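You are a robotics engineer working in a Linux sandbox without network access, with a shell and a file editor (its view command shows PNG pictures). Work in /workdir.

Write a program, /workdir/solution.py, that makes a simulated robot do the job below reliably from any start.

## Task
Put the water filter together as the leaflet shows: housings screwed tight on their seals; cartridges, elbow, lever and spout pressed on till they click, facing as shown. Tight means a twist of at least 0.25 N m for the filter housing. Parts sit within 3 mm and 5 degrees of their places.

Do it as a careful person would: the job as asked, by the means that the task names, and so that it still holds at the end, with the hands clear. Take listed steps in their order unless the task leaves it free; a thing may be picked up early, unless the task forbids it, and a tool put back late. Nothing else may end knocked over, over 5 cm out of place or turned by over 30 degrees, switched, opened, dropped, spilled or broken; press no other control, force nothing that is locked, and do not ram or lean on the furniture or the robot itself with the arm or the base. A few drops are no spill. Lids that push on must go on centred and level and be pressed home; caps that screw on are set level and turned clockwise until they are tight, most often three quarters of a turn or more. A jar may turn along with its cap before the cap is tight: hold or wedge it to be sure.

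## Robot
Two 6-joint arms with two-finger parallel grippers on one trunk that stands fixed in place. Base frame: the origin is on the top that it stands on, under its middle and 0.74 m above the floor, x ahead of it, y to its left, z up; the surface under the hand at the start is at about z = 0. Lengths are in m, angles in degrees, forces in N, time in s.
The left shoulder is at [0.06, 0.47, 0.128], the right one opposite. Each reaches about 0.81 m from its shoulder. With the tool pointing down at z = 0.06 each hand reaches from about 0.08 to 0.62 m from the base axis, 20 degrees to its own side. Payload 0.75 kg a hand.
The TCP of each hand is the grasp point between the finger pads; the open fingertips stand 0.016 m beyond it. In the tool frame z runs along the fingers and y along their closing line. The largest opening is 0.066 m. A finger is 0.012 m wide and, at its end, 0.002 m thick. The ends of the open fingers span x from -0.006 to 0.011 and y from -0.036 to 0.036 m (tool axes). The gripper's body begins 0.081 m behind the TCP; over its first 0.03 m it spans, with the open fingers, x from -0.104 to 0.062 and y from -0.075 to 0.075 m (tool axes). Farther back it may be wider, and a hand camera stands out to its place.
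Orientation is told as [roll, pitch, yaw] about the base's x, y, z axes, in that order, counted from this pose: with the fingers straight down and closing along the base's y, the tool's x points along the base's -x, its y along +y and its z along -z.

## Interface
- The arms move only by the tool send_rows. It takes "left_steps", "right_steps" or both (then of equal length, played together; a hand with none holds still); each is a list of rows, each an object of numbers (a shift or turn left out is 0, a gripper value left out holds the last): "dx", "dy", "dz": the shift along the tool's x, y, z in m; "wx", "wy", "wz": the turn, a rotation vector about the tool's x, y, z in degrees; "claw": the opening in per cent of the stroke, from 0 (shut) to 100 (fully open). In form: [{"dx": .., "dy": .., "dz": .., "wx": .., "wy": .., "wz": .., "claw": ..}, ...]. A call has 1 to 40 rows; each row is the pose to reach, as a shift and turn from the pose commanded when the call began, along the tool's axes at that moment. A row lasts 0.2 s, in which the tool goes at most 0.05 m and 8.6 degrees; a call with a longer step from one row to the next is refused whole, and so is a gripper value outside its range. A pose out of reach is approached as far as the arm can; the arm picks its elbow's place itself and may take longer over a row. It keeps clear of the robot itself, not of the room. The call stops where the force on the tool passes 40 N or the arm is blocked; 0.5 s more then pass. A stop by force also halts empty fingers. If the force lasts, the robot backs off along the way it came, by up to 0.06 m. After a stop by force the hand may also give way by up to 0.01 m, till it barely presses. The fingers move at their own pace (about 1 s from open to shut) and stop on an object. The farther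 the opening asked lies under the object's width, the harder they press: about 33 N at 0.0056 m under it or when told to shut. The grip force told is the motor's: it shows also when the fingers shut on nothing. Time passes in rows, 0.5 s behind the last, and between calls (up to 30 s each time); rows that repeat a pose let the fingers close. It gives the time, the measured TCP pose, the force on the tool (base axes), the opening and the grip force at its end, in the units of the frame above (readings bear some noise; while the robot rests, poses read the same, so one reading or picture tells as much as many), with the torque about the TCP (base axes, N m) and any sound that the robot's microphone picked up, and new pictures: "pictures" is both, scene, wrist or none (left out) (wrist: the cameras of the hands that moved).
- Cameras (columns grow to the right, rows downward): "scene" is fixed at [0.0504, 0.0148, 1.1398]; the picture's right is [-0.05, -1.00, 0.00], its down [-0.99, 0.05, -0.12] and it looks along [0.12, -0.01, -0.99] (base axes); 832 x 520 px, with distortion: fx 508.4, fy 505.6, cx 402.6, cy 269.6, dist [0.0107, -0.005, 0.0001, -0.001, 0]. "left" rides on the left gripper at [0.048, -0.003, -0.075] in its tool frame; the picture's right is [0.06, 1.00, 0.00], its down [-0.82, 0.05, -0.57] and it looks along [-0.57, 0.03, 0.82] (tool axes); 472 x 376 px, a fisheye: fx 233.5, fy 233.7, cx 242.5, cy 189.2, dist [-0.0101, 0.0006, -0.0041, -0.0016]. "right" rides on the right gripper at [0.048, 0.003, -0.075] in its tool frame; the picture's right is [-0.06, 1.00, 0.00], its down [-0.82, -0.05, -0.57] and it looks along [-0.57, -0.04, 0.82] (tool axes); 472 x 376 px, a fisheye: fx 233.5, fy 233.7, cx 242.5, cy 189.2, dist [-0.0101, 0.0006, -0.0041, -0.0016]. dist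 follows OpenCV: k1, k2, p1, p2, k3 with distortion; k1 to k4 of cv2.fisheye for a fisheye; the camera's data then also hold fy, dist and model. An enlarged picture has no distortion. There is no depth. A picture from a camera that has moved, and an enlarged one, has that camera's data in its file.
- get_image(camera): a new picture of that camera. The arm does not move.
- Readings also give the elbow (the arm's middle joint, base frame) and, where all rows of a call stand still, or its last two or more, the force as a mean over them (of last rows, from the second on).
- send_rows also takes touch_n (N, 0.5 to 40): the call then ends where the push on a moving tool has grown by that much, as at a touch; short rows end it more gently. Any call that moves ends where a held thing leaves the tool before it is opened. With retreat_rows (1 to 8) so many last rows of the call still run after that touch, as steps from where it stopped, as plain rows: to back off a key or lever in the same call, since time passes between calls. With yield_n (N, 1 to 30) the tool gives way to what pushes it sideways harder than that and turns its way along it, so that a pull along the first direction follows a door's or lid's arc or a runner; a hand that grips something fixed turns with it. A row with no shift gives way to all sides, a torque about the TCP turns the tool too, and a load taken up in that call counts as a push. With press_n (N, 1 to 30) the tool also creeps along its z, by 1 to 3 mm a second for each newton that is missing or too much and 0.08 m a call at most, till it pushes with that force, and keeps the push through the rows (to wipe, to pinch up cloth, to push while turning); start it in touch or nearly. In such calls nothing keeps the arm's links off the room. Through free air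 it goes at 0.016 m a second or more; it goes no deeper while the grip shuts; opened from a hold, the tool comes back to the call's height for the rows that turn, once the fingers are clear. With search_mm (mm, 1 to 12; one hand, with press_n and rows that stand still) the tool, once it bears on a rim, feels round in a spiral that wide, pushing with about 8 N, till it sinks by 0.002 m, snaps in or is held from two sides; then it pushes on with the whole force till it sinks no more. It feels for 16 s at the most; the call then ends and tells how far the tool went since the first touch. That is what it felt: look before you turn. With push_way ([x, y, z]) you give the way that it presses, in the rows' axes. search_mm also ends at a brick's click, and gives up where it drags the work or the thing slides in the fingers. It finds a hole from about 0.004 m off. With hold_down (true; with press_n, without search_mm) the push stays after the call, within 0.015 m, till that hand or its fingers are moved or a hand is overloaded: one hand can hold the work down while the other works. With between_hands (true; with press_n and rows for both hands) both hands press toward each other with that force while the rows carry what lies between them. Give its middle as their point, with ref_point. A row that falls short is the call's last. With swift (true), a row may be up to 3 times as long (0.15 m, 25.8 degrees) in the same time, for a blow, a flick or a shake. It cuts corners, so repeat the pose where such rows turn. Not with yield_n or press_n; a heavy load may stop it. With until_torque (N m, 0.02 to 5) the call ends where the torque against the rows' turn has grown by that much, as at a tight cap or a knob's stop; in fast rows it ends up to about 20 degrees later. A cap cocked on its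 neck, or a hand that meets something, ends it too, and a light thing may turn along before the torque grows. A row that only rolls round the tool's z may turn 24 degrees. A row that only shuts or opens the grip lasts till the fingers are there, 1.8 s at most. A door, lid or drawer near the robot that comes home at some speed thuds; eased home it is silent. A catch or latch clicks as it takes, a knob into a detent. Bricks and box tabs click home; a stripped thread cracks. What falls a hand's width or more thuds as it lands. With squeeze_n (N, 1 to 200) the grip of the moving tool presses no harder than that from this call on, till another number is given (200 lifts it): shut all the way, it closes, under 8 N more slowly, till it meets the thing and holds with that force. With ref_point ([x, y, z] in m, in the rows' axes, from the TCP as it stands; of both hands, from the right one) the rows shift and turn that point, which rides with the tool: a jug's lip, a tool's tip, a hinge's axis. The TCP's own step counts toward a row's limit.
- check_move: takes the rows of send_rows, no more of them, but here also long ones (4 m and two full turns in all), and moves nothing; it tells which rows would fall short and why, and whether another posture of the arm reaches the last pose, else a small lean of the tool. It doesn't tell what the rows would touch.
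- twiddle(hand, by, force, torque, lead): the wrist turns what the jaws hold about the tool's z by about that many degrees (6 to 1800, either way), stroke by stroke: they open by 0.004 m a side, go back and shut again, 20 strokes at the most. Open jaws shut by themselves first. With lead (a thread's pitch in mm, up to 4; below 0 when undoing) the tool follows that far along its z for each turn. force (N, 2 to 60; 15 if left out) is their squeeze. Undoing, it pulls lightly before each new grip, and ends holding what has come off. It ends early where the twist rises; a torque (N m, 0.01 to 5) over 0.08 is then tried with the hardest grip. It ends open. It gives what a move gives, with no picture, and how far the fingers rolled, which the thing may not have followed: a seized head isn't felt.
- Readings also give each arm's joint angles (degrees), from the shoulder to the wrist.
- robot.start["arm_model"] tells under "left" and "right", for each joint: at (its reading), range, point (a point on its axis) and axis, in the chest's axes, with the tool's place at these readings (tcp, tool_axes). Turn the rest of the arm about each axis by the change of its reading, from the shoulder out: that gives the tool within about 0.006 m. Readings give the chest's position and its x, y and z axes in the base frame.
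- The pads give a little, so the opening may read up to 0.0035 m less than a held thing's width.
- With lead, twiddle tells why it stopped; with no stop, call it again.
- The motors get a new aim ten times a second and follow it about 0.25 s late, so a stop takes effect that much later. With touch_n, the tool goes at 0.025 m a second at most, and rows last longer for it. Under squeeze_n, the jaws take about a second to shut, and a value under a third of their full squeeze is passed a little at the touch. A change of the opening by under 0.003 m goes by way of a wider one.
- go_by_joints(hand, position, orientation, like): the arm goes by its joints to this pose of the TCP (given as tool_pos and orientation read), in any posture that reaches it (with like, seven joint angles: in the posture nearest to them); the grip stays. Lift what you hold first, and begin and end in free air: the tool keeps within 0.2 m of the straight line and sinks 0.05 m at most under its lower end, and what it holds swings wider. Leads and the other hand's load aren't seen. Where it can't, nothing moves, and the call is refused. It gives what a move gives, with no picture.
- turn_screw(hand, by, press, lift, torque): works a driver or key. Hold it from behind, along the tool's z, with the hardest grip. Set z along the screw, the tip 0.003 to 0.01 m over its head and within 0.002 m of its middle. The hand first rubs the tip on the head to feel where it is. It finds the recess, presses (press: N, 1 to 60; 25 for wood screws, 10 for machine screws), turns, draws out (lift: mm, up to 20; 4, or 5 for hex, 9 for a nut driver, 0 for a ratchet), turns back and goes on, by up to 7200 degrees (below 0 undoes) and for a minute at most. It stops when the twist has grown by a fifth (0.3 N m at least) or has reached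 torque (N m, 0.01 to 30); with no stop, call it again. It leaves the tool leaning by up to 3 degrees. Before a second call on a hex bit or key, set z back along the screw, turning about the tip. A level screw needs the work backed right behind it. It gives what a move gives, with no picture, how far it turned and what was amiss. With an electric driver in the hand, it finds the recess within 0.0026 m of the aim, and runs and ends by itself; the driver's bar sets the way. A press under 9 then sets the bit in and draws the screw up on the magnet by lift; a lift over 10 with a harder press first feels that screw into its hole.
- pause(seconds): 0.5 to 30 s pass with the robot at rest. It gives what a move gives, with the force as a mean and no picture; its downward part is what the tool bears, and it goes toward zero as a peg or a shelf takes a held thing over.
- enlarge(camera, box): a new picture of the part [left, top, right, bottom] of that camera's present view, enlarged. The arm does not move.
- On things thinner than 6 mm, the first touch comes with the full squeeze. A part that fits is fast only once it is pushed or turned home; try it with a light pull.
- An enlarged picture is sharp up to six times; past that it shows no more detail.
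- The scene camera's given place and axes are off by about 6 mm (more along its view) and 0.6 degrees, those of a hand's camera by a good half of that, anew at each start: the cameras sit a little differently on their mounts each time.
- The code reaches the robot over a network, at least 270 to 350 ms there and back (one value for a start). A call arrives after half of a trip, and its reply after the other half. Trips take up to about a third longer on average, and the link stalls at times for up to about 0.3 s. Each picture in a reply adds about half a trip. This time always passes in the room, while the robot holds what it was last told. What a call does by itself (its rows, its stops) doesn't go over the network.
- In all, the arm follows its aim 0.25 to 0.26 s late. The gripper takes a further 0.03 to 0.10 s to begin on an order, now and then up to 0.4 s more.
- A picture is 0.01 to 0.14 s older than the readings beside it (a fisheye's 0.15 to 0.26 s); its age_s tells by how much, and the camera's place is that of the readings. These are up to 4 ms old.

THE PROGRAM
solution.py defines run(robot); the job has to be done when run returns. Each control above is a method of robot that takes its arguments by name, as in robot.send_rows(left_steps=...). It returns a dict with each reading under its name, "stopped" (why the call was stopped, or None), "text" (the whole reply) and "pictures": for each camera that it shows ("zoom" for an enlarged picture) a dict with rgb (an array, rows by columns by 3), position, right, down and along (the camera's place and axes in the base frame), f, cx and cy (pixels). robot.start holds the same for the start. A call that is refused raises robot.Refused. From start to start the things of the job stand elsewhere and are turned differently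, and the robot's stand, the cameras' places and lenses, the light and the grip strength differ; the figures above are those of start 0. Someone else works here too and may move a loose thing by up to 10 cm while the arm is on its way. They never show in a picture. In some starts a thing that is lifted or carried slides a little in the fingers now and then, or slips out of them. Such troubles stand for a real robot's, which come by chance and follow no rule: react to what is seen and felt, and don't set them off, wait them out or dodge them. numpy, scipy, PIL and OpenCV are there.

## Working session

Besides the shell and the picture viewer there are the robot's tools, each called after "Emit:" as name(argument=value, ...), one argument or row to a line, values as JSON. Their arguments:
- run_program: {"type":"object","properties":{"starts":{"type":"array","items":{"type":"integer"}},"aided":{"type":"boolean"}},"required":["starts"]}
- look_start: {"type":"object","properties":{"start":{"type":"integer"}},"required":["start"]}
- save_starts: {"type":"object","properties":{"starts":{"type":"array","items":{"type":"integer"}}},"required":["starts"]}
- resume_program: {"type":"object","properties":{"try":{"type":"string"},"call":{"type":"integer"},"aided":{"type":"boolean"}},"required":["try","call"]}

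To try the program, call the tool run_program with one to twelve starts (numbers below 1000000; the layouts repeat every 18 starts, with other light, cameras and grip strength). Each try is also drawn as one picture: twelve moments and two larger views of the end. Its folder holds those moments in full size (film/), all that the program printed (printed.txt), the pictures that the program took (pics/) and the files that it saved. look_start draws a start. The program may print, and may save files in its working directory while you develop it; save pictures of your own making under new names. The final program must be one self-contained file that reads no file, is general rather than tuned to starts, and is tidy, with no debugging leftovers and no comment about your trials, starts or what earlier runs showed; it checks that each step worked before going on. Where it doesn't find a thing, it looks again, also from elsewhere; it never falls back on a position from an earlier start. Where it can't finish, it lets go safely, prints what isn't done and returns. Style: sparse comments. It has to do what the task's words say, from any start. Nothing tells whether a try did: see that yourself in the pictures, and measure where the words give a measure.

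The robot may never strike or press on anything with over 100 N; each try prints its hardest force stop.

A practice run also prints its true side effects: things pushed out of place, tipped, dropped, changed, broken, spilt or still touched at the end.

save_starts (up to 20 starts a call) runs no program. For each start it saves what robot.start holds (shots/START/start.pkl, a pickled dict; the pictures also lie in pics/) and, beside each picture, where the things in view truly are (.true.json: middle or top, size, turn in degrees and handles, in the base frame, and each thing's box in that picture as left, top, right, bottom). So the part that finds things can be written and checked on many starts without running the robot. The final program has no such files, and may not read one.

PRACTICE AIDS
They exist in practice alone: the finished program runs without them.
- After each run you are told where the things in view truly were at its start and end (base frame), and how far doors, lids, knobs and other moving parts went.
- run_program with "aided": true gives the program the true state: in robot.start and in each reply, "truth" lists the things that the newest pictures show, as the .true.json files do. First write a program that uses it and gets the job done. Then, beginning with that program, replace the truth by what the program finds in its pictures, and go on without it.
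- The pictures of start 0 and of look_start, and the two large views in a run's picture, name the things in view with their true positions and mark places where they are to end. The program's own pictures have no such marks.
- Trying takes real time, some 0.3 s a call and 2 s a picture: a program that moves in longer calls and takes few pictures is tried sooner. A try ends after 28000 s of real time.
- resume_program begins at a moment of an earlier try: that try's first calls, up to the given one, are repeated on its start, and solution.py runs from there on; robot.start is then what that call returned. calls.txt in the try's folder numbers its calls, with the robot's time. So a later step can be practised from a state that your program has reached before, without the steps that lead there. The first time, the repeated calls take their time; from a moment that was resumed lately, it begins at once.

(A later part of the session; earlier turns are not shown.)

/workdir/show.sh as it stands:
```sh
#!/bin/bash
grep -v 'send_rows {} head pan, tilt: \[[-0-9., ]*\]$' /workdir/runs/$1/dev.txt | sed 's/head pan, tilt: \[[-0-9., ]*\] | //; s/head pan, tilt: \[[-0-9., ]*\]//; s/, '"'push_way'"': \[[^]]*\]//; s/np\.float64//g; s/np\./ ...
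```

```bash
cd /workdir; cat src/grasp.py src/plan.py src/parts.py
```

```text
# ---- Grasps

class Grasps:
    """Tool poses in a part's frame. Those in one row differ only by a turn that the part's shape hides.

    A set is: the pinched point, how far ahead of the TCP it lies, the width there (all in mm),
    the hand's azimuths and leans about that point, a cost, and the turn of their axes if they are not the part's.
    ROUGH grasps open less widely, and only serve to get a part out of a tight place."""

    def __init__(self, kind, *sets):
        self.kind, rows = kind, []
        for point, depth, width, azimuths, leans, cost, *turn in sets:
            point, R = np.array(point) / 1000, (turn or [np.eye(3)])[0] @ rz(np.array(azimuths))
            for lean in leans:
                G = pose(R @ ry(-lean) @ DOWN, R @ point if kind in ROUND else point) @ pose(p=(-0.0025, 0, -depth / 1000))
                rows += [(g, point, width / 1000, cost) for g in ([G] if kind in ROUND else G[:, None])]
        self.G, self.point, self.width, self.cost = (np.array(column) for column in zip(*rows))
        self.rough = self.cost == ROUGH
        self.opening = np.minimum(self.width + np.where(self.rough, 0.01, 0.022), STROKE)


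def both_ways(*leans):
    return sorted({*leans, *(-lean for lean in leans)})


ROUND = ('seal', *TUBES)
AROUND, LEANS = range(0, 360, 15), (-90, -75, -60, -45, -30, -15, 0, 12, 24, 36, 48, 60, 75, 90)
EITHER_SIDE, ACROSS, ROUGH = (*both_ways(0, 20, 40, 140, 160), 180), both_ways(50, 70, 90, 110, 130), 4
CARTRIDGE = (((0, 0, 82), 4, 38, AROUND, LEANS, 0), ((0, 0, 58), 0, 38, AROUND, both_ways(45, 60, 75, 90), 0.2),
             ((0, 0, 25), 10, 38, AROUND, ACROSS, ROUGH), ((0, 0, 75), 10, 38, AROUND, ACROSS, ROUGH))
GRASPS = {grasps.kind: grasps for grasps in (
    Grasps('seal', ((0, 0, 1.75), 11.5, 59, AROUND, (-32, -20, 0, 12, 24, 36), 0), ((0, 0, 1.75), 14.6, 59, AROUND, [0], 1),
           ((0, 0, 1.75), 15.6, 59, AROUND, [12], 1.5), ((0, 27.6, 1.75), 15.6, 4, AROUND, both_ways(0, 12, 24), ROUGH)),
    Grasps('elbow', ((-9, 0, 32), 12, 34, (90, 270), both_ways(0, 20, 30, 38, 45, 52, 60, 70, 80, 90, 105, 120), 0.1),
           ((-1, 0, 31), 9, 16, (0, 180), both_ways(0, 15, 30, 45), 0),
           ((-16, 0, 32), 12.5, 15, (0, 180), EITHER_SIDE, 2, rx(90)), ((0, 0, 21), 14, 42, (0, 180), EITHER_SIDE, 2.5, rx(90)),
           ((0, 0, 17), 13, 16, range(0, 360, 30), both_ways(75, 105), 3),
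           ((-16, 0, 32), 13, 15, (0, 180), EITHER_SIDE, ROUGH, rx(90)), ((0, 0, 8), 13, 8, (90, 270), ACROSS, ROUGH)),
    Grasps('lever', ((0, 0, 14), 8, 22, [a for a in AROUND if abs(a % 180 - 90) < 35], LEANS[3:-3], 0),
           ((0, -14.5, 15), 11.5, 51, (-10, 10, 170, 190), both_ways(0, 30, 45, 60, 90, 120, 135, 150), 1.5),
           ((0, 0, 11.5), 13, 22, (90, 270), EITHER_SIDE, ROUGH), ((0, -28, 15), 13, 7.4, (90, 270), EITHER_SIDE, ROUGH),
           ((0, 0, 11.5), 12, 23, (0, 180), ACROSS, ROUGH, rx(90)), ((0, -26, 15), 14, 13.4, (0, 180), ACROSS, ROUGH, rx(90))),
    Grasps('sediment', *CARTRIDGE),
    Grasps('carbon', *CARTRIDGE),
    Grasps('housing', ((0, 0, 139), 10.5, 39.4, AROUND, LEANS[2:-2], 1.5), ((0, 0, 102), 4, 56, AROUND, LEANS, 0),
           ((0, 0, 50), 9, 56, AROUND, ACROSS, ROUGH)),
    Grasps('spout', ((0, 0, 112), 6, 10, AROUND, (0, 12, 24, 36), 0), ((0, 0, 112), 6, 10, AROUND, (-30, -15), 2),
           ((0, 0, 75), 6, 10, AROUND, (45, 60, 75, 90), 0.5), ((0, 0, 75), 6, 10, AROUND, (-45, -60, -75, -90), 1.5),
           ((0, 0, 75), 12, 10, EITHER_SIDE, both_ways(45, 60, 75, 90), 2),
           ((0, 0, 30), 11, 21, (0, 180), ACROSS, ROUGH), ((0, 0, 115), 13.5, 10, (0, 180), ACROSS, ROUGH)),
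)}
STAND_OFF = 0.075


def grasp_costs(side, T, grasps, rise, scene, rough):
    """For a part at T: each grasp's cost, and its postures (at the part, risen, half risen, backed off, half so)."""
    at = T @ grasps.G
    q = postures(side, np.stack([at, raised(at, rise), raised(at, rise / 2), backed(at, STAND_OFF), backed(at, STAND_OFF / 2)], -3))
    swing = np.abs(q - q[..., :1, :]).max((-1, -2))
    cost = strain(q).max(-1) + 2 * ramp(np.abs(q[..., 4]).min(-1), 0.5, 0) ** 2 + ramp(swing, 0.5, 1.2) ** 2
    cost += 0.5 * (angle_between(at[..., :3, 2], -Z) / 60) ** 2 + 0.15 * (at[..., 2, 0] < -0.1)
    rolled = np.abs(at[..., 2, 1]) > np.where(grasps.rough, 0.55 if rough else -1, 0.33)[:, None]
    cost = np.where((swing < 1.2) & (at[..., 2, 2] < 0.05) & ~rolled, cost, np.inf)
    cost, q = cost.min(0), np.where((cost[1] < cost[0])[..., None, None], q[1], q[0])
    for opening in set(grasps.opening):
        balls, part = hand_balls(opening), [(MODELS[grasps.kind], T)]
        tips = balls[:, 3] < 0.004
        for stops, spheres, things, wanted, least in (
                ([0], balls[~tips], scene, 0.015, 0), ([0], balls[tips], scene, 0.002, -0.002),
                ([1, 2, 3, 4], balls, scene, 0.015, 0), ([0, 4], balls, part, 0.002, 0)):
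            left = np.isfinite(cost) & (grasps.opening == opening)[:, None]
            if left.any():
                free = clearance(side, q[left][:, stops], spheres, things, wanted).min(1)
                cost[left] += np.where(free > least, 1.5 * (1 - free / wanted) ** 2 + 4 * (free < 0), np.inf)
    return cost, q


# ---- Planning

class Stop:
    """A pose where a part may be taken or left, with the cost and the postures of each grasp there."""

    def __init__(self, world, thing, T, rise=0.04, penalty=0.0, wary=True, rough=False):
        self.T, self.penalty, self.cost, self.q, grasps = T, penalty, {}, {}, GRASPS[thing.kind]
        for side in SHOULDER:
            self.cost[side], self.q[side] = grasp_costs(side, T, grasps, rise, world.fixed(thing), rough)
            self.cost[side] += (grasps.cost / 2 + wary * world.spoilt[side, thing.kind])[:, None]

    def keep_to(self, arm):
        """Leaves only the grasp that an arm has now."""
        for side in SHOULDER:
            self.cost[side][:], self.q[side][:] = np.inf, arm.q
        self.cost[arm.side][arm.row] = 0


class Move:
    """The best way for one hand to take a part from one stop to another."""

    def __init__(self, thing, start, end):
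        self.thing, self.end, self.cost = thing, end, np.inf
        for side in SHOULDER:
            q0, q1 = start.q[side][:, :, None], end.q[side][:, None]
            cost = start.cost[side][:, :, None] + end.cost[side][:, None]
            cost = np.where(np.isfinite(cost), cost + 0.1 * np.linalg.norm((q0 - q1)[..., 0, :], axis=-1), np.inf)
            k, i, j = np.unravel_index(np.argmin(cost), cost.shape)
            if cost[k, i, j] + end.penalty < self.cost:
                self.cost, self.side, self.row = cost[k, i, j] + end.penalty, side, k
                self.pick, self.place = start.q[side][k, i], end.q[side][k, j]


def free_spots(world, thing, count):
    """Poses in which a part can rest on the open table."""
    scene, found, rests = [(ROBOT_STAND, pose()), *world.scenery(thing)], [], 2 * RESTS[thing.kind] + FALLEN[thing.kind]
    for _ in range(40 * count):
        T = pose(rz(world.rng.uniform(0, 360)), world.rng.uniform([0.1, -0.38, 0], [0.52, 0.38, 0])) @ rests[world.rng.integers(len(rests))]
        balls = skin_balls(thing.model, T)[:, :3]
        if distances(balls, scene, np.full(len(balls), 0.03)).min() > 0.022:
            found.append(T)
        if len(found) == count:
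            break
    return found


def first_move(world, thing, goals):
    """The first move on the cheapest way to one of the goals, by way of the table if need be."""
    stops = [Stop(world, thing, thing.T, rough=True), *goals]
    for arm in world.arms.values():
        if arm.held is thing:
            stops[0].keep_to(arm)
    best = min((Move(thing, stops[0], goal) for goal in goals), key=lambda move: move.cost)
    total = best.cost
    for bearable in (4, 8, np.inf, np.inf):
        if total < bearable:
            break
        stops += [Stop(world, thing, T, penalty=2 + 2 * (T[2, 2] < thing.T[2, 2] - 0.5), wary=False, rough=bearable > 4)
                  for T in free_spots(world, thing, 30)]
        each = np.array([np.concatenate([stop.cost[side].min(1) for side in SHOULDER]) for stop in stops])
        cost = (each[:, None] + each).min(2) + [stop.penalty + 0.3 for stop in stops]
        totals, before = dijkstra(np.where(np.isfinite(cost), cost, 0), indices=0, return_predecessors=True)
        n = 1 + np.argmin(totals[1:1 + len(goals)])
        total = totals[n]
        if np.isfinite(total):
            while before[n]:
                n = before[n]
            best = Move(thing, stops[0], stops[n])
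    return best if np.isfinite(total) else None


class Stroke:
    """The best grasp to turn a seated part with, and how far it goes toward an angle (degrees, about z)."""

    def __init__(self, world, thing, angle):
        self.thing, self.cost = thing, np.inf
        turns = np.linspace(0, angle, int(abs(angle) / 15.01) + 2)
        stops = [Stop(world, thing, thing.T @ pose(rz(a)), 0.004) for a in turns[:1 if thing.kind in ROUND else None]]
        for side in SHOULDER:
            if thing.kind in ROUND:
                cost, q = (np.array([np.roll(x[side], round(-a / 15), 1) for a in turns]) for x in (stops[0].cost, stops[0].q))
            else:
                cost, q = np.array([stop.cost[side] for stop in stops]), np.array([stop.q[side] for stop in stops])
            cost[1:][~(np.abs(np.diff(q[..., 0, :], axis=0)).max(-1) < 0.6)] = np.inf
            cost = np.maximum.accumulate(cost)[1:] + 1.5 * (len(turns) - 1) / np.arange(1, len(turns))[:, None, None]
            cost += 9 * (GRASPS[thing.kind].width > 0.05)[:, None]
            n, k, i = np.unravel_index(np.argmin(cost), cost.shape)
            if cost[n, k, i] < self.cost:
                self.cost, self.side, self.row, self.angle, self.pick = cost[n, k, i], side, k, turns[n + 1], q[0, k, i]
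        if np.isinf(self.cost):
            raise Trouble('no hand can turn the %s' % thing.kind)


def base_model():
    necks = [solid for x in (-50, 50) for solid in (turned([(24.7, 32), (24.7, 46), (23, 48)], 'white top', (x, 30, 0)),
                                                    turned([(4.7, 48), (4.7, 58), (3.7, 60)], 'blue', (x, 30, 0)))]
    top = [(sx * (104 + r * np.cos(a)), sy * (69 + r * np.sin(a)), z) for sx in (-1, 1) for sy in (-1, 1)
           for a in np.radians([0, 30, 60, 90]) for r, z in ((0.1, 32), (2, 31.65), (3.9, 30.6), (5.2, 29))]
    return Model(Solid(top, 'white top'), block([-110, -75, 10.5], [110, 75, 31.9], 'white', 6), *necks,
                 turned([(9.6, 32), (9.6, 48)], 'blue', (-72, -47, 0)),
                 turned([(11, 32), (11, 48)], None, (0, -47, 0)),
                 turned([(10, 32), (10, 38)], None, (72, -47, 0)),
                 turned([(3.3, 38), (3.3, 48), (2.1, 50)], 'brass', (72, -47, 0)))


def cartridge_model(colour):
    return Model(turned([(19, 0), (19, 13.5)], colour), turned([(18.6, 13.5), (18.6, 94)], colour),
                 turned([(19, 94), (19, 98.7), (17.7, 100)], colour))


def spout_model():
    ring = rz(np.arange(0, 360, 30)) @ [5.05, 0, 0]
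    bend = [(ring + [0, 30, 0]) @ rx(a).T + [0, -30, 130] for a in range(0, 181, 18)]
    return Model(turned([(5, 0), (6, 1.5), (6, 14)], 'chrome'), turned([(10.5, 14), (10.5, 42), (6.5, 50)], 'chrome'),
                 *swept([ring + [0, 0, 50], *bend, bend[-1] - [0, 0, 17]], 'chrome'))


def tray_model():
    rim = [np.array([[r, 0, z] for r in (12, 16) for z in (0, 10)]) @ rz(a + b).T + rz(a) @ [119, 119, 0]
           for a in range(0, 360, 90) for b in (0, 45, 90)]
    return Model(block([-128, -128, 0], [128, 128, 4], 'grey'), *swept(rim + rim[:1], 'grey'))


@lru_cache(8)
def hand_model(width):
    solids = [block([-27, -77, -112], [27, 77, -81]), block([-28, -25, -230], [28, 25, -112]),
              block([-104, -25, -160], [-25, 25, -108])]
    for s in (-1, 1):
        tip = [(x, y, 16) for x in (-2, 8.4) for y in (0, 0.5)]
        middle = [(x, y, -30) for x in (-15.7, 18.2) for y in (3.2, 18.8)]
        root = [(x, y, z) for x, z in ((-24, -50), (-24, -81), (33, -45), (33, -81)) for y in (3.2, 28)]
        solids += [Solid((np.array(corners) + [0, 500 * width, 0]) * [1, s, 1], colour)
                   for corners, colour in ((tip + middle, 'black'), (middle + root, None))]
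    return Model(*solids)


MODELS = {
    'base': base_model(),
    'seal': Model(*swept([np.array([[r, 0, z] for r in (25.55, 29.6) for z in (0, 3.5)]) @ rz(a).T
                          for a in range(0, 361, 15)], 'red')),
    'elbow': Model(turned([(3.1, 0), (4, 1.3), (4, 14)], 'ivory'), turned([(8, 14), (8, 38), (5, 42)], 'ivory'),
                   turned([(7.5, 0), (7.5, 22)], 'ivory', (0, 0, 32), ry(-90)),
                   turned([(6, 22), (6, 26)], 'blue', (0, 0, 32), ry(-90))),
    'lever': Model(turned([(11, 0), (11, 21), (9.5, 23)], 'glossy'), block([-3.7, -40, 8.6], [3.7, -5, 22], 'glossy', 1.2)),
    'sediment': cartridge_model('ivory'),
    'carbon': cartridge_model('black'),
    'housing': Model(turned([(29, 0), (29, 16)], 'glossy'), turned([(28, 16), (28, 122)]),
                     turned([(28.9, 122), (28.9, 125.5), (25.5, 129)], 'blue'),
                     turned([(19.7, 129), (19.7, 142), (17.7, 144)], 'blue')),
    'spout': spout_model(),
    'tray': tray_model(),
    'rails': Model(*[block([x - 5, -112, 4], [x + 5, -38, 13], 'grey') for x in (-71, -39, 39, 71)],
                   turned([(10, 4), (10, 20)], 'grey', (0, 96, 0))),
    'leaflet': Model(Solid([(x, y, z + d) for x in (-210, 210) for y, z in ((-97.5, 0), (54, 262)) for d in (0, 2)], 'white'),
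                     Solid([(x, y, z) for x in (-180, 180) for y, z in ((-90, 0), (56, 255), (97, 0))])),
}


def resting(kind, *turns):
    return [pose(R, -(MODELS[kind].corners @ R.T)[:, 2].min() * Z) for R in turns]


# The ways in which a thing usually rests, in which it may lie after a fall, and in which it may lean on something.
TUBES = ('sediment', 'carbon', 'housing')
RESTS = {kind: [pose()] for kind in MODELS} | {
    'elbow': resting('elbow', rx(90), rx(-90)),
    'lever': resting('lever', np.eye(3), rx(10) @ ry(90), rx(10) @ ry(-90)),
    'spout': resting('spout', ry(92) @ rz(-2), ry(-92) @ rz(2))}
FALLEN = {kind: resting(kind, rx(90)) for kind in TUBES} | {'lever': resting('lever', rx(180)), 'seal': [], 'elbow': [], 'spout': []}
LEANING = {kind: resting(kind, rx(65), rx(115)) for kind in TUBES} | {
    'seal': resting('seal', rx(25), rx(50)), 'spout': resting('spout', rx(2)), 'elbow': [], 'lever': []}
BASE_MARKS = np.array([(x, y, 0.033) for x in (-0.105, 0, 0.105) for y in (-0.07, 0, 0.07) if x or y])
FOREARM = Model(block([-28, -28, -40], [28, 28, 330]))
UPPER_ARM = Model(Solid([(x + a, y, z) for a, z in ((0, -40), (40, 330)) for x in (-35, 45) for y in (-50, 50)]))
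ROBOT_STAND = Model(turned([(55, 0), (55, 25)]), turned([(25, 0), (25, 1100)]),
                    *[solid for y in (-470, 470) for solid in (turned([(125, 0), (125, 22)], None, (60, y, 0)),
                                                               turned([(70, 0), (70, 160)], None, (60, y, 0)))])
```

```bash
cd /workdir; ./show.sh 025_start88 | sed -n '/PLAN spout right True 0.24/,$p' | cut -c1-220 | head -120
```

```text
[727 1581s] PLAN spout right True 0.24 row 7 lean 2 0 yaw -0
[731 1591s]   sight spout 0.81 283 [2.3,-0.7,-0.9] [-0.2,0.1,0.7] est-true [4.1,-4.3,-2.1] yaw -90.0/-90 tilt 1.7/2
[736 1598s]   sight spout 0.86 287 [-0.9,0.4,-1.6] [0.1,1.4,-0.5] est-true [3.2,-4.0,-3.5] yaw -90.5/-90 tilt 0.4/2
[742 1610s]   width 8.6
[749 1624s]   base 0.87/183 anchor 0.93/204 [0.5,1.6,-0.2] [0.1,0.1,-0.4]
[749 1624s]   match 7 0.59 ['47','46','46','22','42','18','-5'] ['0.52/288','0.23/165']
[749 1624s]   measure [-4.6,-1.3,1.2] [-1.1,1.2,3.8] est-true [1.4,-4.4,-2.7] yaw 41.9/39 tilt 1.6/1
[757 1637s]   base 0.76/293 anchor 0.93/200 [0.7,1.9,-0.5] [0.1,0.1,-0.3]
[757 1637s]   match 7 0.53 ['30','27','24','15','19','21','5'] ['0.53/192','0.35/142']
[757 1637s]   measure [-0.1,-1.4,0.3] [-0.2,0.2,1.8] est-true [1.9,-4.9,-2.7] yaw 40.3/36 tilt 0.2/2
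[760 1649s]   hover [-0.3,0.5,20.9] [-0.3,-0.0,-0.1]
[761 1651s]   lowered 0 [1.9,2.5,12.8] [0.6,-0.4,0.2] F [6,17,8] T [-0.27,0.04,-0.02] []
[762 1654s]   lowered 1 [2.1,2.4,12.5] [0.7,-0.4,-0.0] F [-2,-1,9] T [0.07,-0.05,0.02] []
[767 1656s]   base 0.72/294 anchor 0.97/201 [1.0,2.0,-0.5] [0.1,0.1,-0.3]
[767 1656s]   match 7 0.48 ['20','17','26','13','4','-1','-1'] ['0.48/160','0.39/153']
[767 1656s]   measure [-7.2,-9.8,-4.5] [-5.4,2.5,-18.3] est-true [-6.8,-12.0,-6.7] yaw 19.7/33 tilt 6.0/2
[774 1670s]   base 0.86/199 anchor 0.97/200 [0.5,1.9,-0.7] [0.1,0.1,-0.4]
[774 1670s]   match 7 0.58 ['-57','-57','43','-6','7','6','-30'] ['0.46/240','0.21/172']
[774 1670s]   measure [-1.4,7.7,5.3] [4.6,-0.8,17.2] est-true [0.2,-6.5,-2.5] yaw 55.5/52 tilt 4.6/8
[780 1682s]   base 0.76/293 anchor 0.88/201 [0.6,1.9,-0.5] [0.1,0.1,-0.3]
[780 1682s]   match 7 0.52 ['27','20','21','5','13','16','-13'] ['0.51/238','0.24/165']
[780 1682s]   measure [2.6,0.3,-0.5] [0.2,-0.8,1.6] est-true [0.9,-5.2,-3.1] yaw 40.0/35 tilt 0.7/3
[785 1696s]   hover [2.2,0.1,19.9] [-0.3,-0.2,-0.1]
[786 1699s]   lowered 0 [2.6,1.5,12.2] [0.1,-0.4,-0.0] F [8,17,6] T [-0.36,0.18,0.0] []
[787 1701s]   lowered 1 [2.4,2.8,11.9] [0.6,-0.5,0.1] F [3,7,17] T [-0.35,-0.17,0.03] []
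[788 1704s]   press 2 [3.1,3.6,4.8] [0.9,-0.5,0.0] F [4,10,21] T [-0.44,-0.09,0.07] []
[789 1705s]   press 5 [1.6,0.4,2.4] [0.4,-0.3,0.0] F [3,6,18] T [0.31,-0.45,-0.03] []
[790 1707s]   press 8 [1.2,-0.2,2.1] [-0.1,-0.1,-0.2] F [-4,-12,10] T [0.41,-0.45,0.01] []
[791 1709s]   press 12 [0.5,-2.6,-1.5] [-0.5,-0.0,-0.1] F [5,9,22] T [-0.07,-0.43,-0.05] []
[792 1711s]   press 16 [-0.4,-3.2,-4.1] [-0.7,0.2,-0.0] F [0,-2,18] T [-0.1,-0.4,0.03] []
[793 1713s]   press 20 [-1.3,-3.3,-10.3] [-1.3,0.4,0.1] F [-3,-11,12] T [0.41,-0.65,-0.01] []
[793 1713s] TROUBLE the spout does not click
[800 1733s]   inspect base (True_,(0.94),161,'[0.2,1.0,0.2] [0.0,-0.1,-0.2]')
[803 1738s]   sweep [ 0.23 -0.01] 66 5.346 2 [0.7  0.68]
[806 1742s]   sweep [0.35 0.4 ] 134 1.0 4 [0.7  0.68]
[806 1742s]   sweep [ 0.49 -0.4 ] 127 1.0 4 [0.7  0.68]
[806 1742s]   review leaflet 0.98
[806 1742s]   review tray 0.85
[806 1742s]   review tray 0.86
[807 1747s] PLAN spout right True 1.26 row 7 lean 47 0 yaw -0
[813 1762s]   base 0.80/277 anchor 0.92/210 [-1.1,3.5,-0.2] [0.2,0.2,-0.5]
[813 1762s]   match 7 0.44 ['1','7','-6','-6','-5','-8','-5'] ['0.42/312','0.42/152']
[813 1762s] TROUBLE the spout cannot be made out in the hand
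[819 1788s]   inspect base (True_,(0.95),152,'[0.7,1.5,0.2] [-0.0,-0.0,-0.2]')
[822 1792s]   sweep [ 0.23 -0.01] 66 5.308 2 [0.7  0.68]
[825 1797s]   sweep [0.35 0.4 ] 134 1.0 4 [0.7  0.68]
[825 1797s]   sweep [ 0.49 -0.4 ] 127 1.0 4 [0.7  0.68]
[825 1797s]   review leaflet 0.99
[825 1797s]   review tray 0.81
[825 1797s]   review tray 0.88
[826 1802s] PLAN spout right True 3.26 row 7 lean 47 0 yaw -0
[832 1817s]   base 0.66/274 anchor 0.91/209 [-0.9,2.8,-0.3] [0.1,0.3,-0.5]
[832 1817s]   match 7 0.51 ['21','11','10','2','-13','12','-13'] ['0.40/136','0.39/144']
[832 1817s]   measure [-5.4,-3.5,3.5] [0.9,5.9,-3.3] est-true [-3.6,-9.2,-14.1] yaw 41.1/42 tilt 8.1/7
[841 1833s]   base 0.83/291 anchor 0.91/208 [-0.7,2.1,-0.7] [0.1,0.2,-0.5]
[841 1833s]   match 7 0.57 ['30','38','-16','24','-5','11','3'] ['0.52/186','0.36/166']
[841 1833s]   measure [-5.0,0.5,4.1] [-0.1,1.4,-1.2] est-true [-4.6,-8.5,-6.1] yaw 37.0/37 tilt 1.3/8
[846 1846s]   hover [-0.0,3.6,22.6] [0.2,0.1,0.3]
[847 1849s]   lowered 0 [1.0,3.2,11.0] [0.3,-0.2,-0.0] F [6,17,4] T [-0.26,0.15,0.0] []
[848 1852s]   press 2 [1.9,0.7,-3.4] [0.1,-0.3,-0.3] F [2,5,6] T [-0.17,0.02,0.01] []
[849 1853s]   press 5 [2.8,-2.8,-6.4] [-0.7,-0.1,-0.1] F [-5,-14,-2] T [0.36,-0.33,0.01] []
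[849 1853s] TROUBLE the spout does not click
[852 1868s] send_rows {} heard: thud | stopped in row 20 (right hand): the held thing left the tool; the commanded pose is now the measured one
[852 1868s] TROUBLE the spout slipped out of the fingers
[852 1868s] FAILED spout
[854 1872s] DONE spout
[857 1877s]   base 0.79/317 anchor 0.79/317 [1.6,-0.2,-0.2] [0.0,0.1,0.1]
[857 1877s]   match 1 0.93 ['52'] ['0.93/105']
[857 1877s]   check elbow -0.0 tilt 0.3 yaw -0.3 TRUE mid [-80.4,-47.6,55.0] yaw 0 tilt 0
[861 1888s]   base 0.96/267 anchor 0.96/267 [-1.7,1.1,-0.8] [0.0,0.2,-0.5]
[861 1888s]   match 1 0.99 ['123'] ['0.99/214']
[861 1888s]   check lever 0.0 tilt 0.6 yaw -0.1 TRUE mid [73.0,-60.9,52.0] yaw 1 tilt 0
[863 1896s] END cpu 179.405180705
```

```bash
cd /workdir; ls runs/025_start88/ | head -30; ls runs/025_start88/o*.jpg | tail -40; cat src/devlib.py; cat mont.py
```

```text
calls.txt
check0179.pkl
check0221.pkl
check0359.pkl
check0404.pkl
check0441.pkl
check0492.pkl
check0549.pkl
check0577.pkl
check0605.pkl
check0659.pkl
check0684.pkl
check0709.pkl
check0728.pkl
check0858.pkl
check0862.pkl
dev.txt
film
film.png
hand0158.pkl
hand0167.pkl
hand0202.pkl
hand0211.pkl
hand0338.pkl
hand0347.pkl
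hand0383.pkl
hand0391.pkl
hand0424.pkl
hand0430.pkl
hand0461.pkl
runs/025_start88/o0581_sight.jpg
runs/025_start88/o0586_sight.jpg
runs/025_start88/o0605_check0.jpg
runs/025_start88/o0609_sight.jpg
runs/025_start88/o0616_sight.jpg
runs/025_start88/o0625_measure0.jpg
runs/025_start88/o0625_measure1.jpg
runs/025_start88/o0632_measure0.jpg
runs/025_start88/o0632_measure1.jpg
runs/025_start88/o0646_measure0.jpg
runs/025_start88/o0646_measure1.jpg
runs/025_start88/o0659_check0.jpg
runs/025_start88/o0659_check1.jpg
runs/025_start88/o0664_sight.jpg
runs/025_start88/o0669_sight.jpg
runs/025_start88/o0684_check0.jpg
runs/025_start88/o0688_sight.jpg
runs/025_start88/o0692_sight.jpg
runs/025_start88/o0709_check0.jpg
runs/025_start88/o0713_sight.jpg
runs/025_start88/o0718_sight.jpg
runs/025_start88/o0728_check0.jpg
runs/025_start88/o0732_sight.jpg
runs/025_start88/o0737_sight.jpg
runs/025_start88/o0750_measure0.jpg
runs/025_start88/o0750_measure1.jpg
runs/025_start88/o0758_measure0.jpg
runs/025_start88/o0758_measure1.jpg
runs/025_start88/o0768_measure0.jpg
runs/025_start88/o0768_measure1.jpg
runs/025_start88/o0775_measure0.jpg
runs/025_start88/o0775_measure1.jpg
runs/025_start88/o0781_measure0.jpg
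runs/025_start88/o0781_measure1.jpg
runs/025_start88/o0833_measure0.jpg
runs/025_start88/o0833_measure1.jpg
runs/025_start88/o0842_measure0.jpg
runs/025_start88/o0842_measure1.jpg
runs/025_start88/o0858_check0.jpg
runs/025_start88/o0862_check0.jpg
import pickle, time, os, sys
KIND = {'water filter foot': 'base', 'filter seal': 'seal', 'inlet elbow': 'elbow', 'flow lever': 'lever', 'sediment cartridge': 'sediment', 'carbon cartridge': 'carbon', 'filter housing': 'housing', 'filter spout': 'spout', 'grey cartridge tray': 'tray', 'grey housing tray': 'tray', 'filter leaflet': 'leaflet'}
def overlay(view, items, scale=1, crop=None, col=(0, 255, 0), others=()):
    im = cv2.resize(view.rgb, None, fx=scale, fy=scale, interpolation=cv2.INTER_CUBIC)
    allp = [np.zeros((0, 2))]
    for k, (model, T) in enumerate(items):
        p, uv, n, a, b = contour(view, model, T, [it for j, it in enumerate(items) if j != k] + list(others))
        allp.append(uv)
        for u in uv:
            cv2.circle(im, tuple(np.round(((u + 0.5) * scale - 0.5) * 8).astype(int)), 5, col, -1, cv2.LINE_AA, 3)
    if crop is not None:
        uv = np.vstack(allp)
        if len(uv):
            lo = np.maximum(0, (uv.min(0) - crop) * scale).astype(int); hi = ((uv.max(0) + crop) * scale).astype(int)
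            im = im[lo[1]:hi[1], lo[0]:hi[0]]
    return im
def true_pose(t, flip=0):
    kind = KIND[t['name']]; c = np.array(t['centre'])
    if kind in ('base', 'tray', 'leaflet'): return pose(rz(t['yaw'] + (0 if kind == 'base' else 0)), [c[0], c[1], 0])
    R = rz(t['yaw'])
    if t['tilt'] > 30: R = R @ rx(-t['tilt'] if flip else t['tilt'])
    return pose(R, c - R @ MODELS[kind].middle)
def mm(v): return np.round(np.asarray(v) * 1000, 1).tolist()
def dg(v): return np.round(np.degrees(v), 1).tolist()
def pg(g): return '%s %s' % (mm(g[:3]), dg(g[3:]))
LIMIT = 3000
class Recorder:
    def __init__(self, robot):
        self.robot, self.start, self.Refused, self.n, self.truth = robot, robot.start, robot.Refused, 0, {}
        self.seen, self.known = [], {}; self.f = open('log.pkl', 'wb'); self.log = open('dev.txt', 'w'); self.keep('start', {}, robot.start)
    def say(self, *a):
        print('[%d %.0fs]' % (self.n - 1, self.t), *a, file=self.log, flush=True)
    def keep(self, name, args, r):
        d = {k: v for k, v in r.items() if k not in ('pictures', 'arm_model')}; d['pics'] = {}
        self.t = r.get('t', getattr(self, 't', 0))
        for c, p in (r.get('pictures') or {}).items():
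            n = 'p%04d_%s.png' % (self.n, c); cv2.imwrite(n, p['rgb'][..., ::-1], [cv2.IMWRITE_PNG_COMPRESSION, 1])
            d['pics'][c] = dict({k: v for k, v in p.items() if k != 'rgb'}, file=n)
        if r.get('pictures') and r.get('truth'):
            self.seen = r['truth']
            for t in self.seen:
                same = [k for k, o in self.known.items() if k[0] == t['name'] and o not in self.seen]
                two = t['name'] in ('filter seal', 'filter housing'); same.sort(key=lambda k: np.linalg.norm(np.subtract(self.known[k]['centre'], t['centre'])))
                have = sum(k[0] == t['name'] for k in self.known)
                if t in self.known.values(): continue
                self.known[same[0] if same and (have > two or np.linalg.norm(np.subtract(self.known[same[0]]['centre'], t['centre'])) < 0.02) else (t['name'], have)] = t
        d.update(call=name, args=args, cpu=time.process_time()); pickle.dump(d, self.f); self.f.flush(); self.n += 1; self.last = r
        if 'left_wrist_force' in r: self.forces = r
        if name in ('send_rows', 'twiddle', 'go_by_joints'):
            extra = [l for l in r['text'].split('\n') if not l.startswith(('t:', 'left_', 'right_', 'chest', 'left joints', 'right joints', 'truth', 'picture', 'head pan', 'stops so far')) and l.strip()]
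            if extra: self.say(name, {k: v for k, v in args.items() if 'steps' not in k}, ' | '.join(extra)[:420])
    def __getattr__(self, name):
        def call(**args):
            if self.t > LIMIT: raise RuntimeError('dev time limit')
            r = getattr(self.robot, name)(**args); self.keep(name, args, r); return r
        return call
import sys,cv2,numpy as np
n=int(sys.argv[1]); s=int(sys.argv[2]); ims=[cv2.imread(f) for f in sys.argv[3:]]
ims=[cv2.resize(i,None,fx=s/max(i.shape[:2]),fy=s/max(i.shape[:2]),interpolation=cv2.INTER_AREA) if max(i.shape[:2])!=s else i for i in ims]
H=max(i.shape[0] for i in ims); W=max(i.shape[1] for i in ims)
ims=[np.pad(i,((0,H-i.shape[0]),(0,W-i.shape[1]),(0,0))) for i in ims]
while len(ims)%n: ims.append(0*ims[0])
cv2.imwrite('/workdir/tmp/a.png',np.vstack([np.hstack(ims[k:k+n]) for k in range(0,len(ims),n)]))
```

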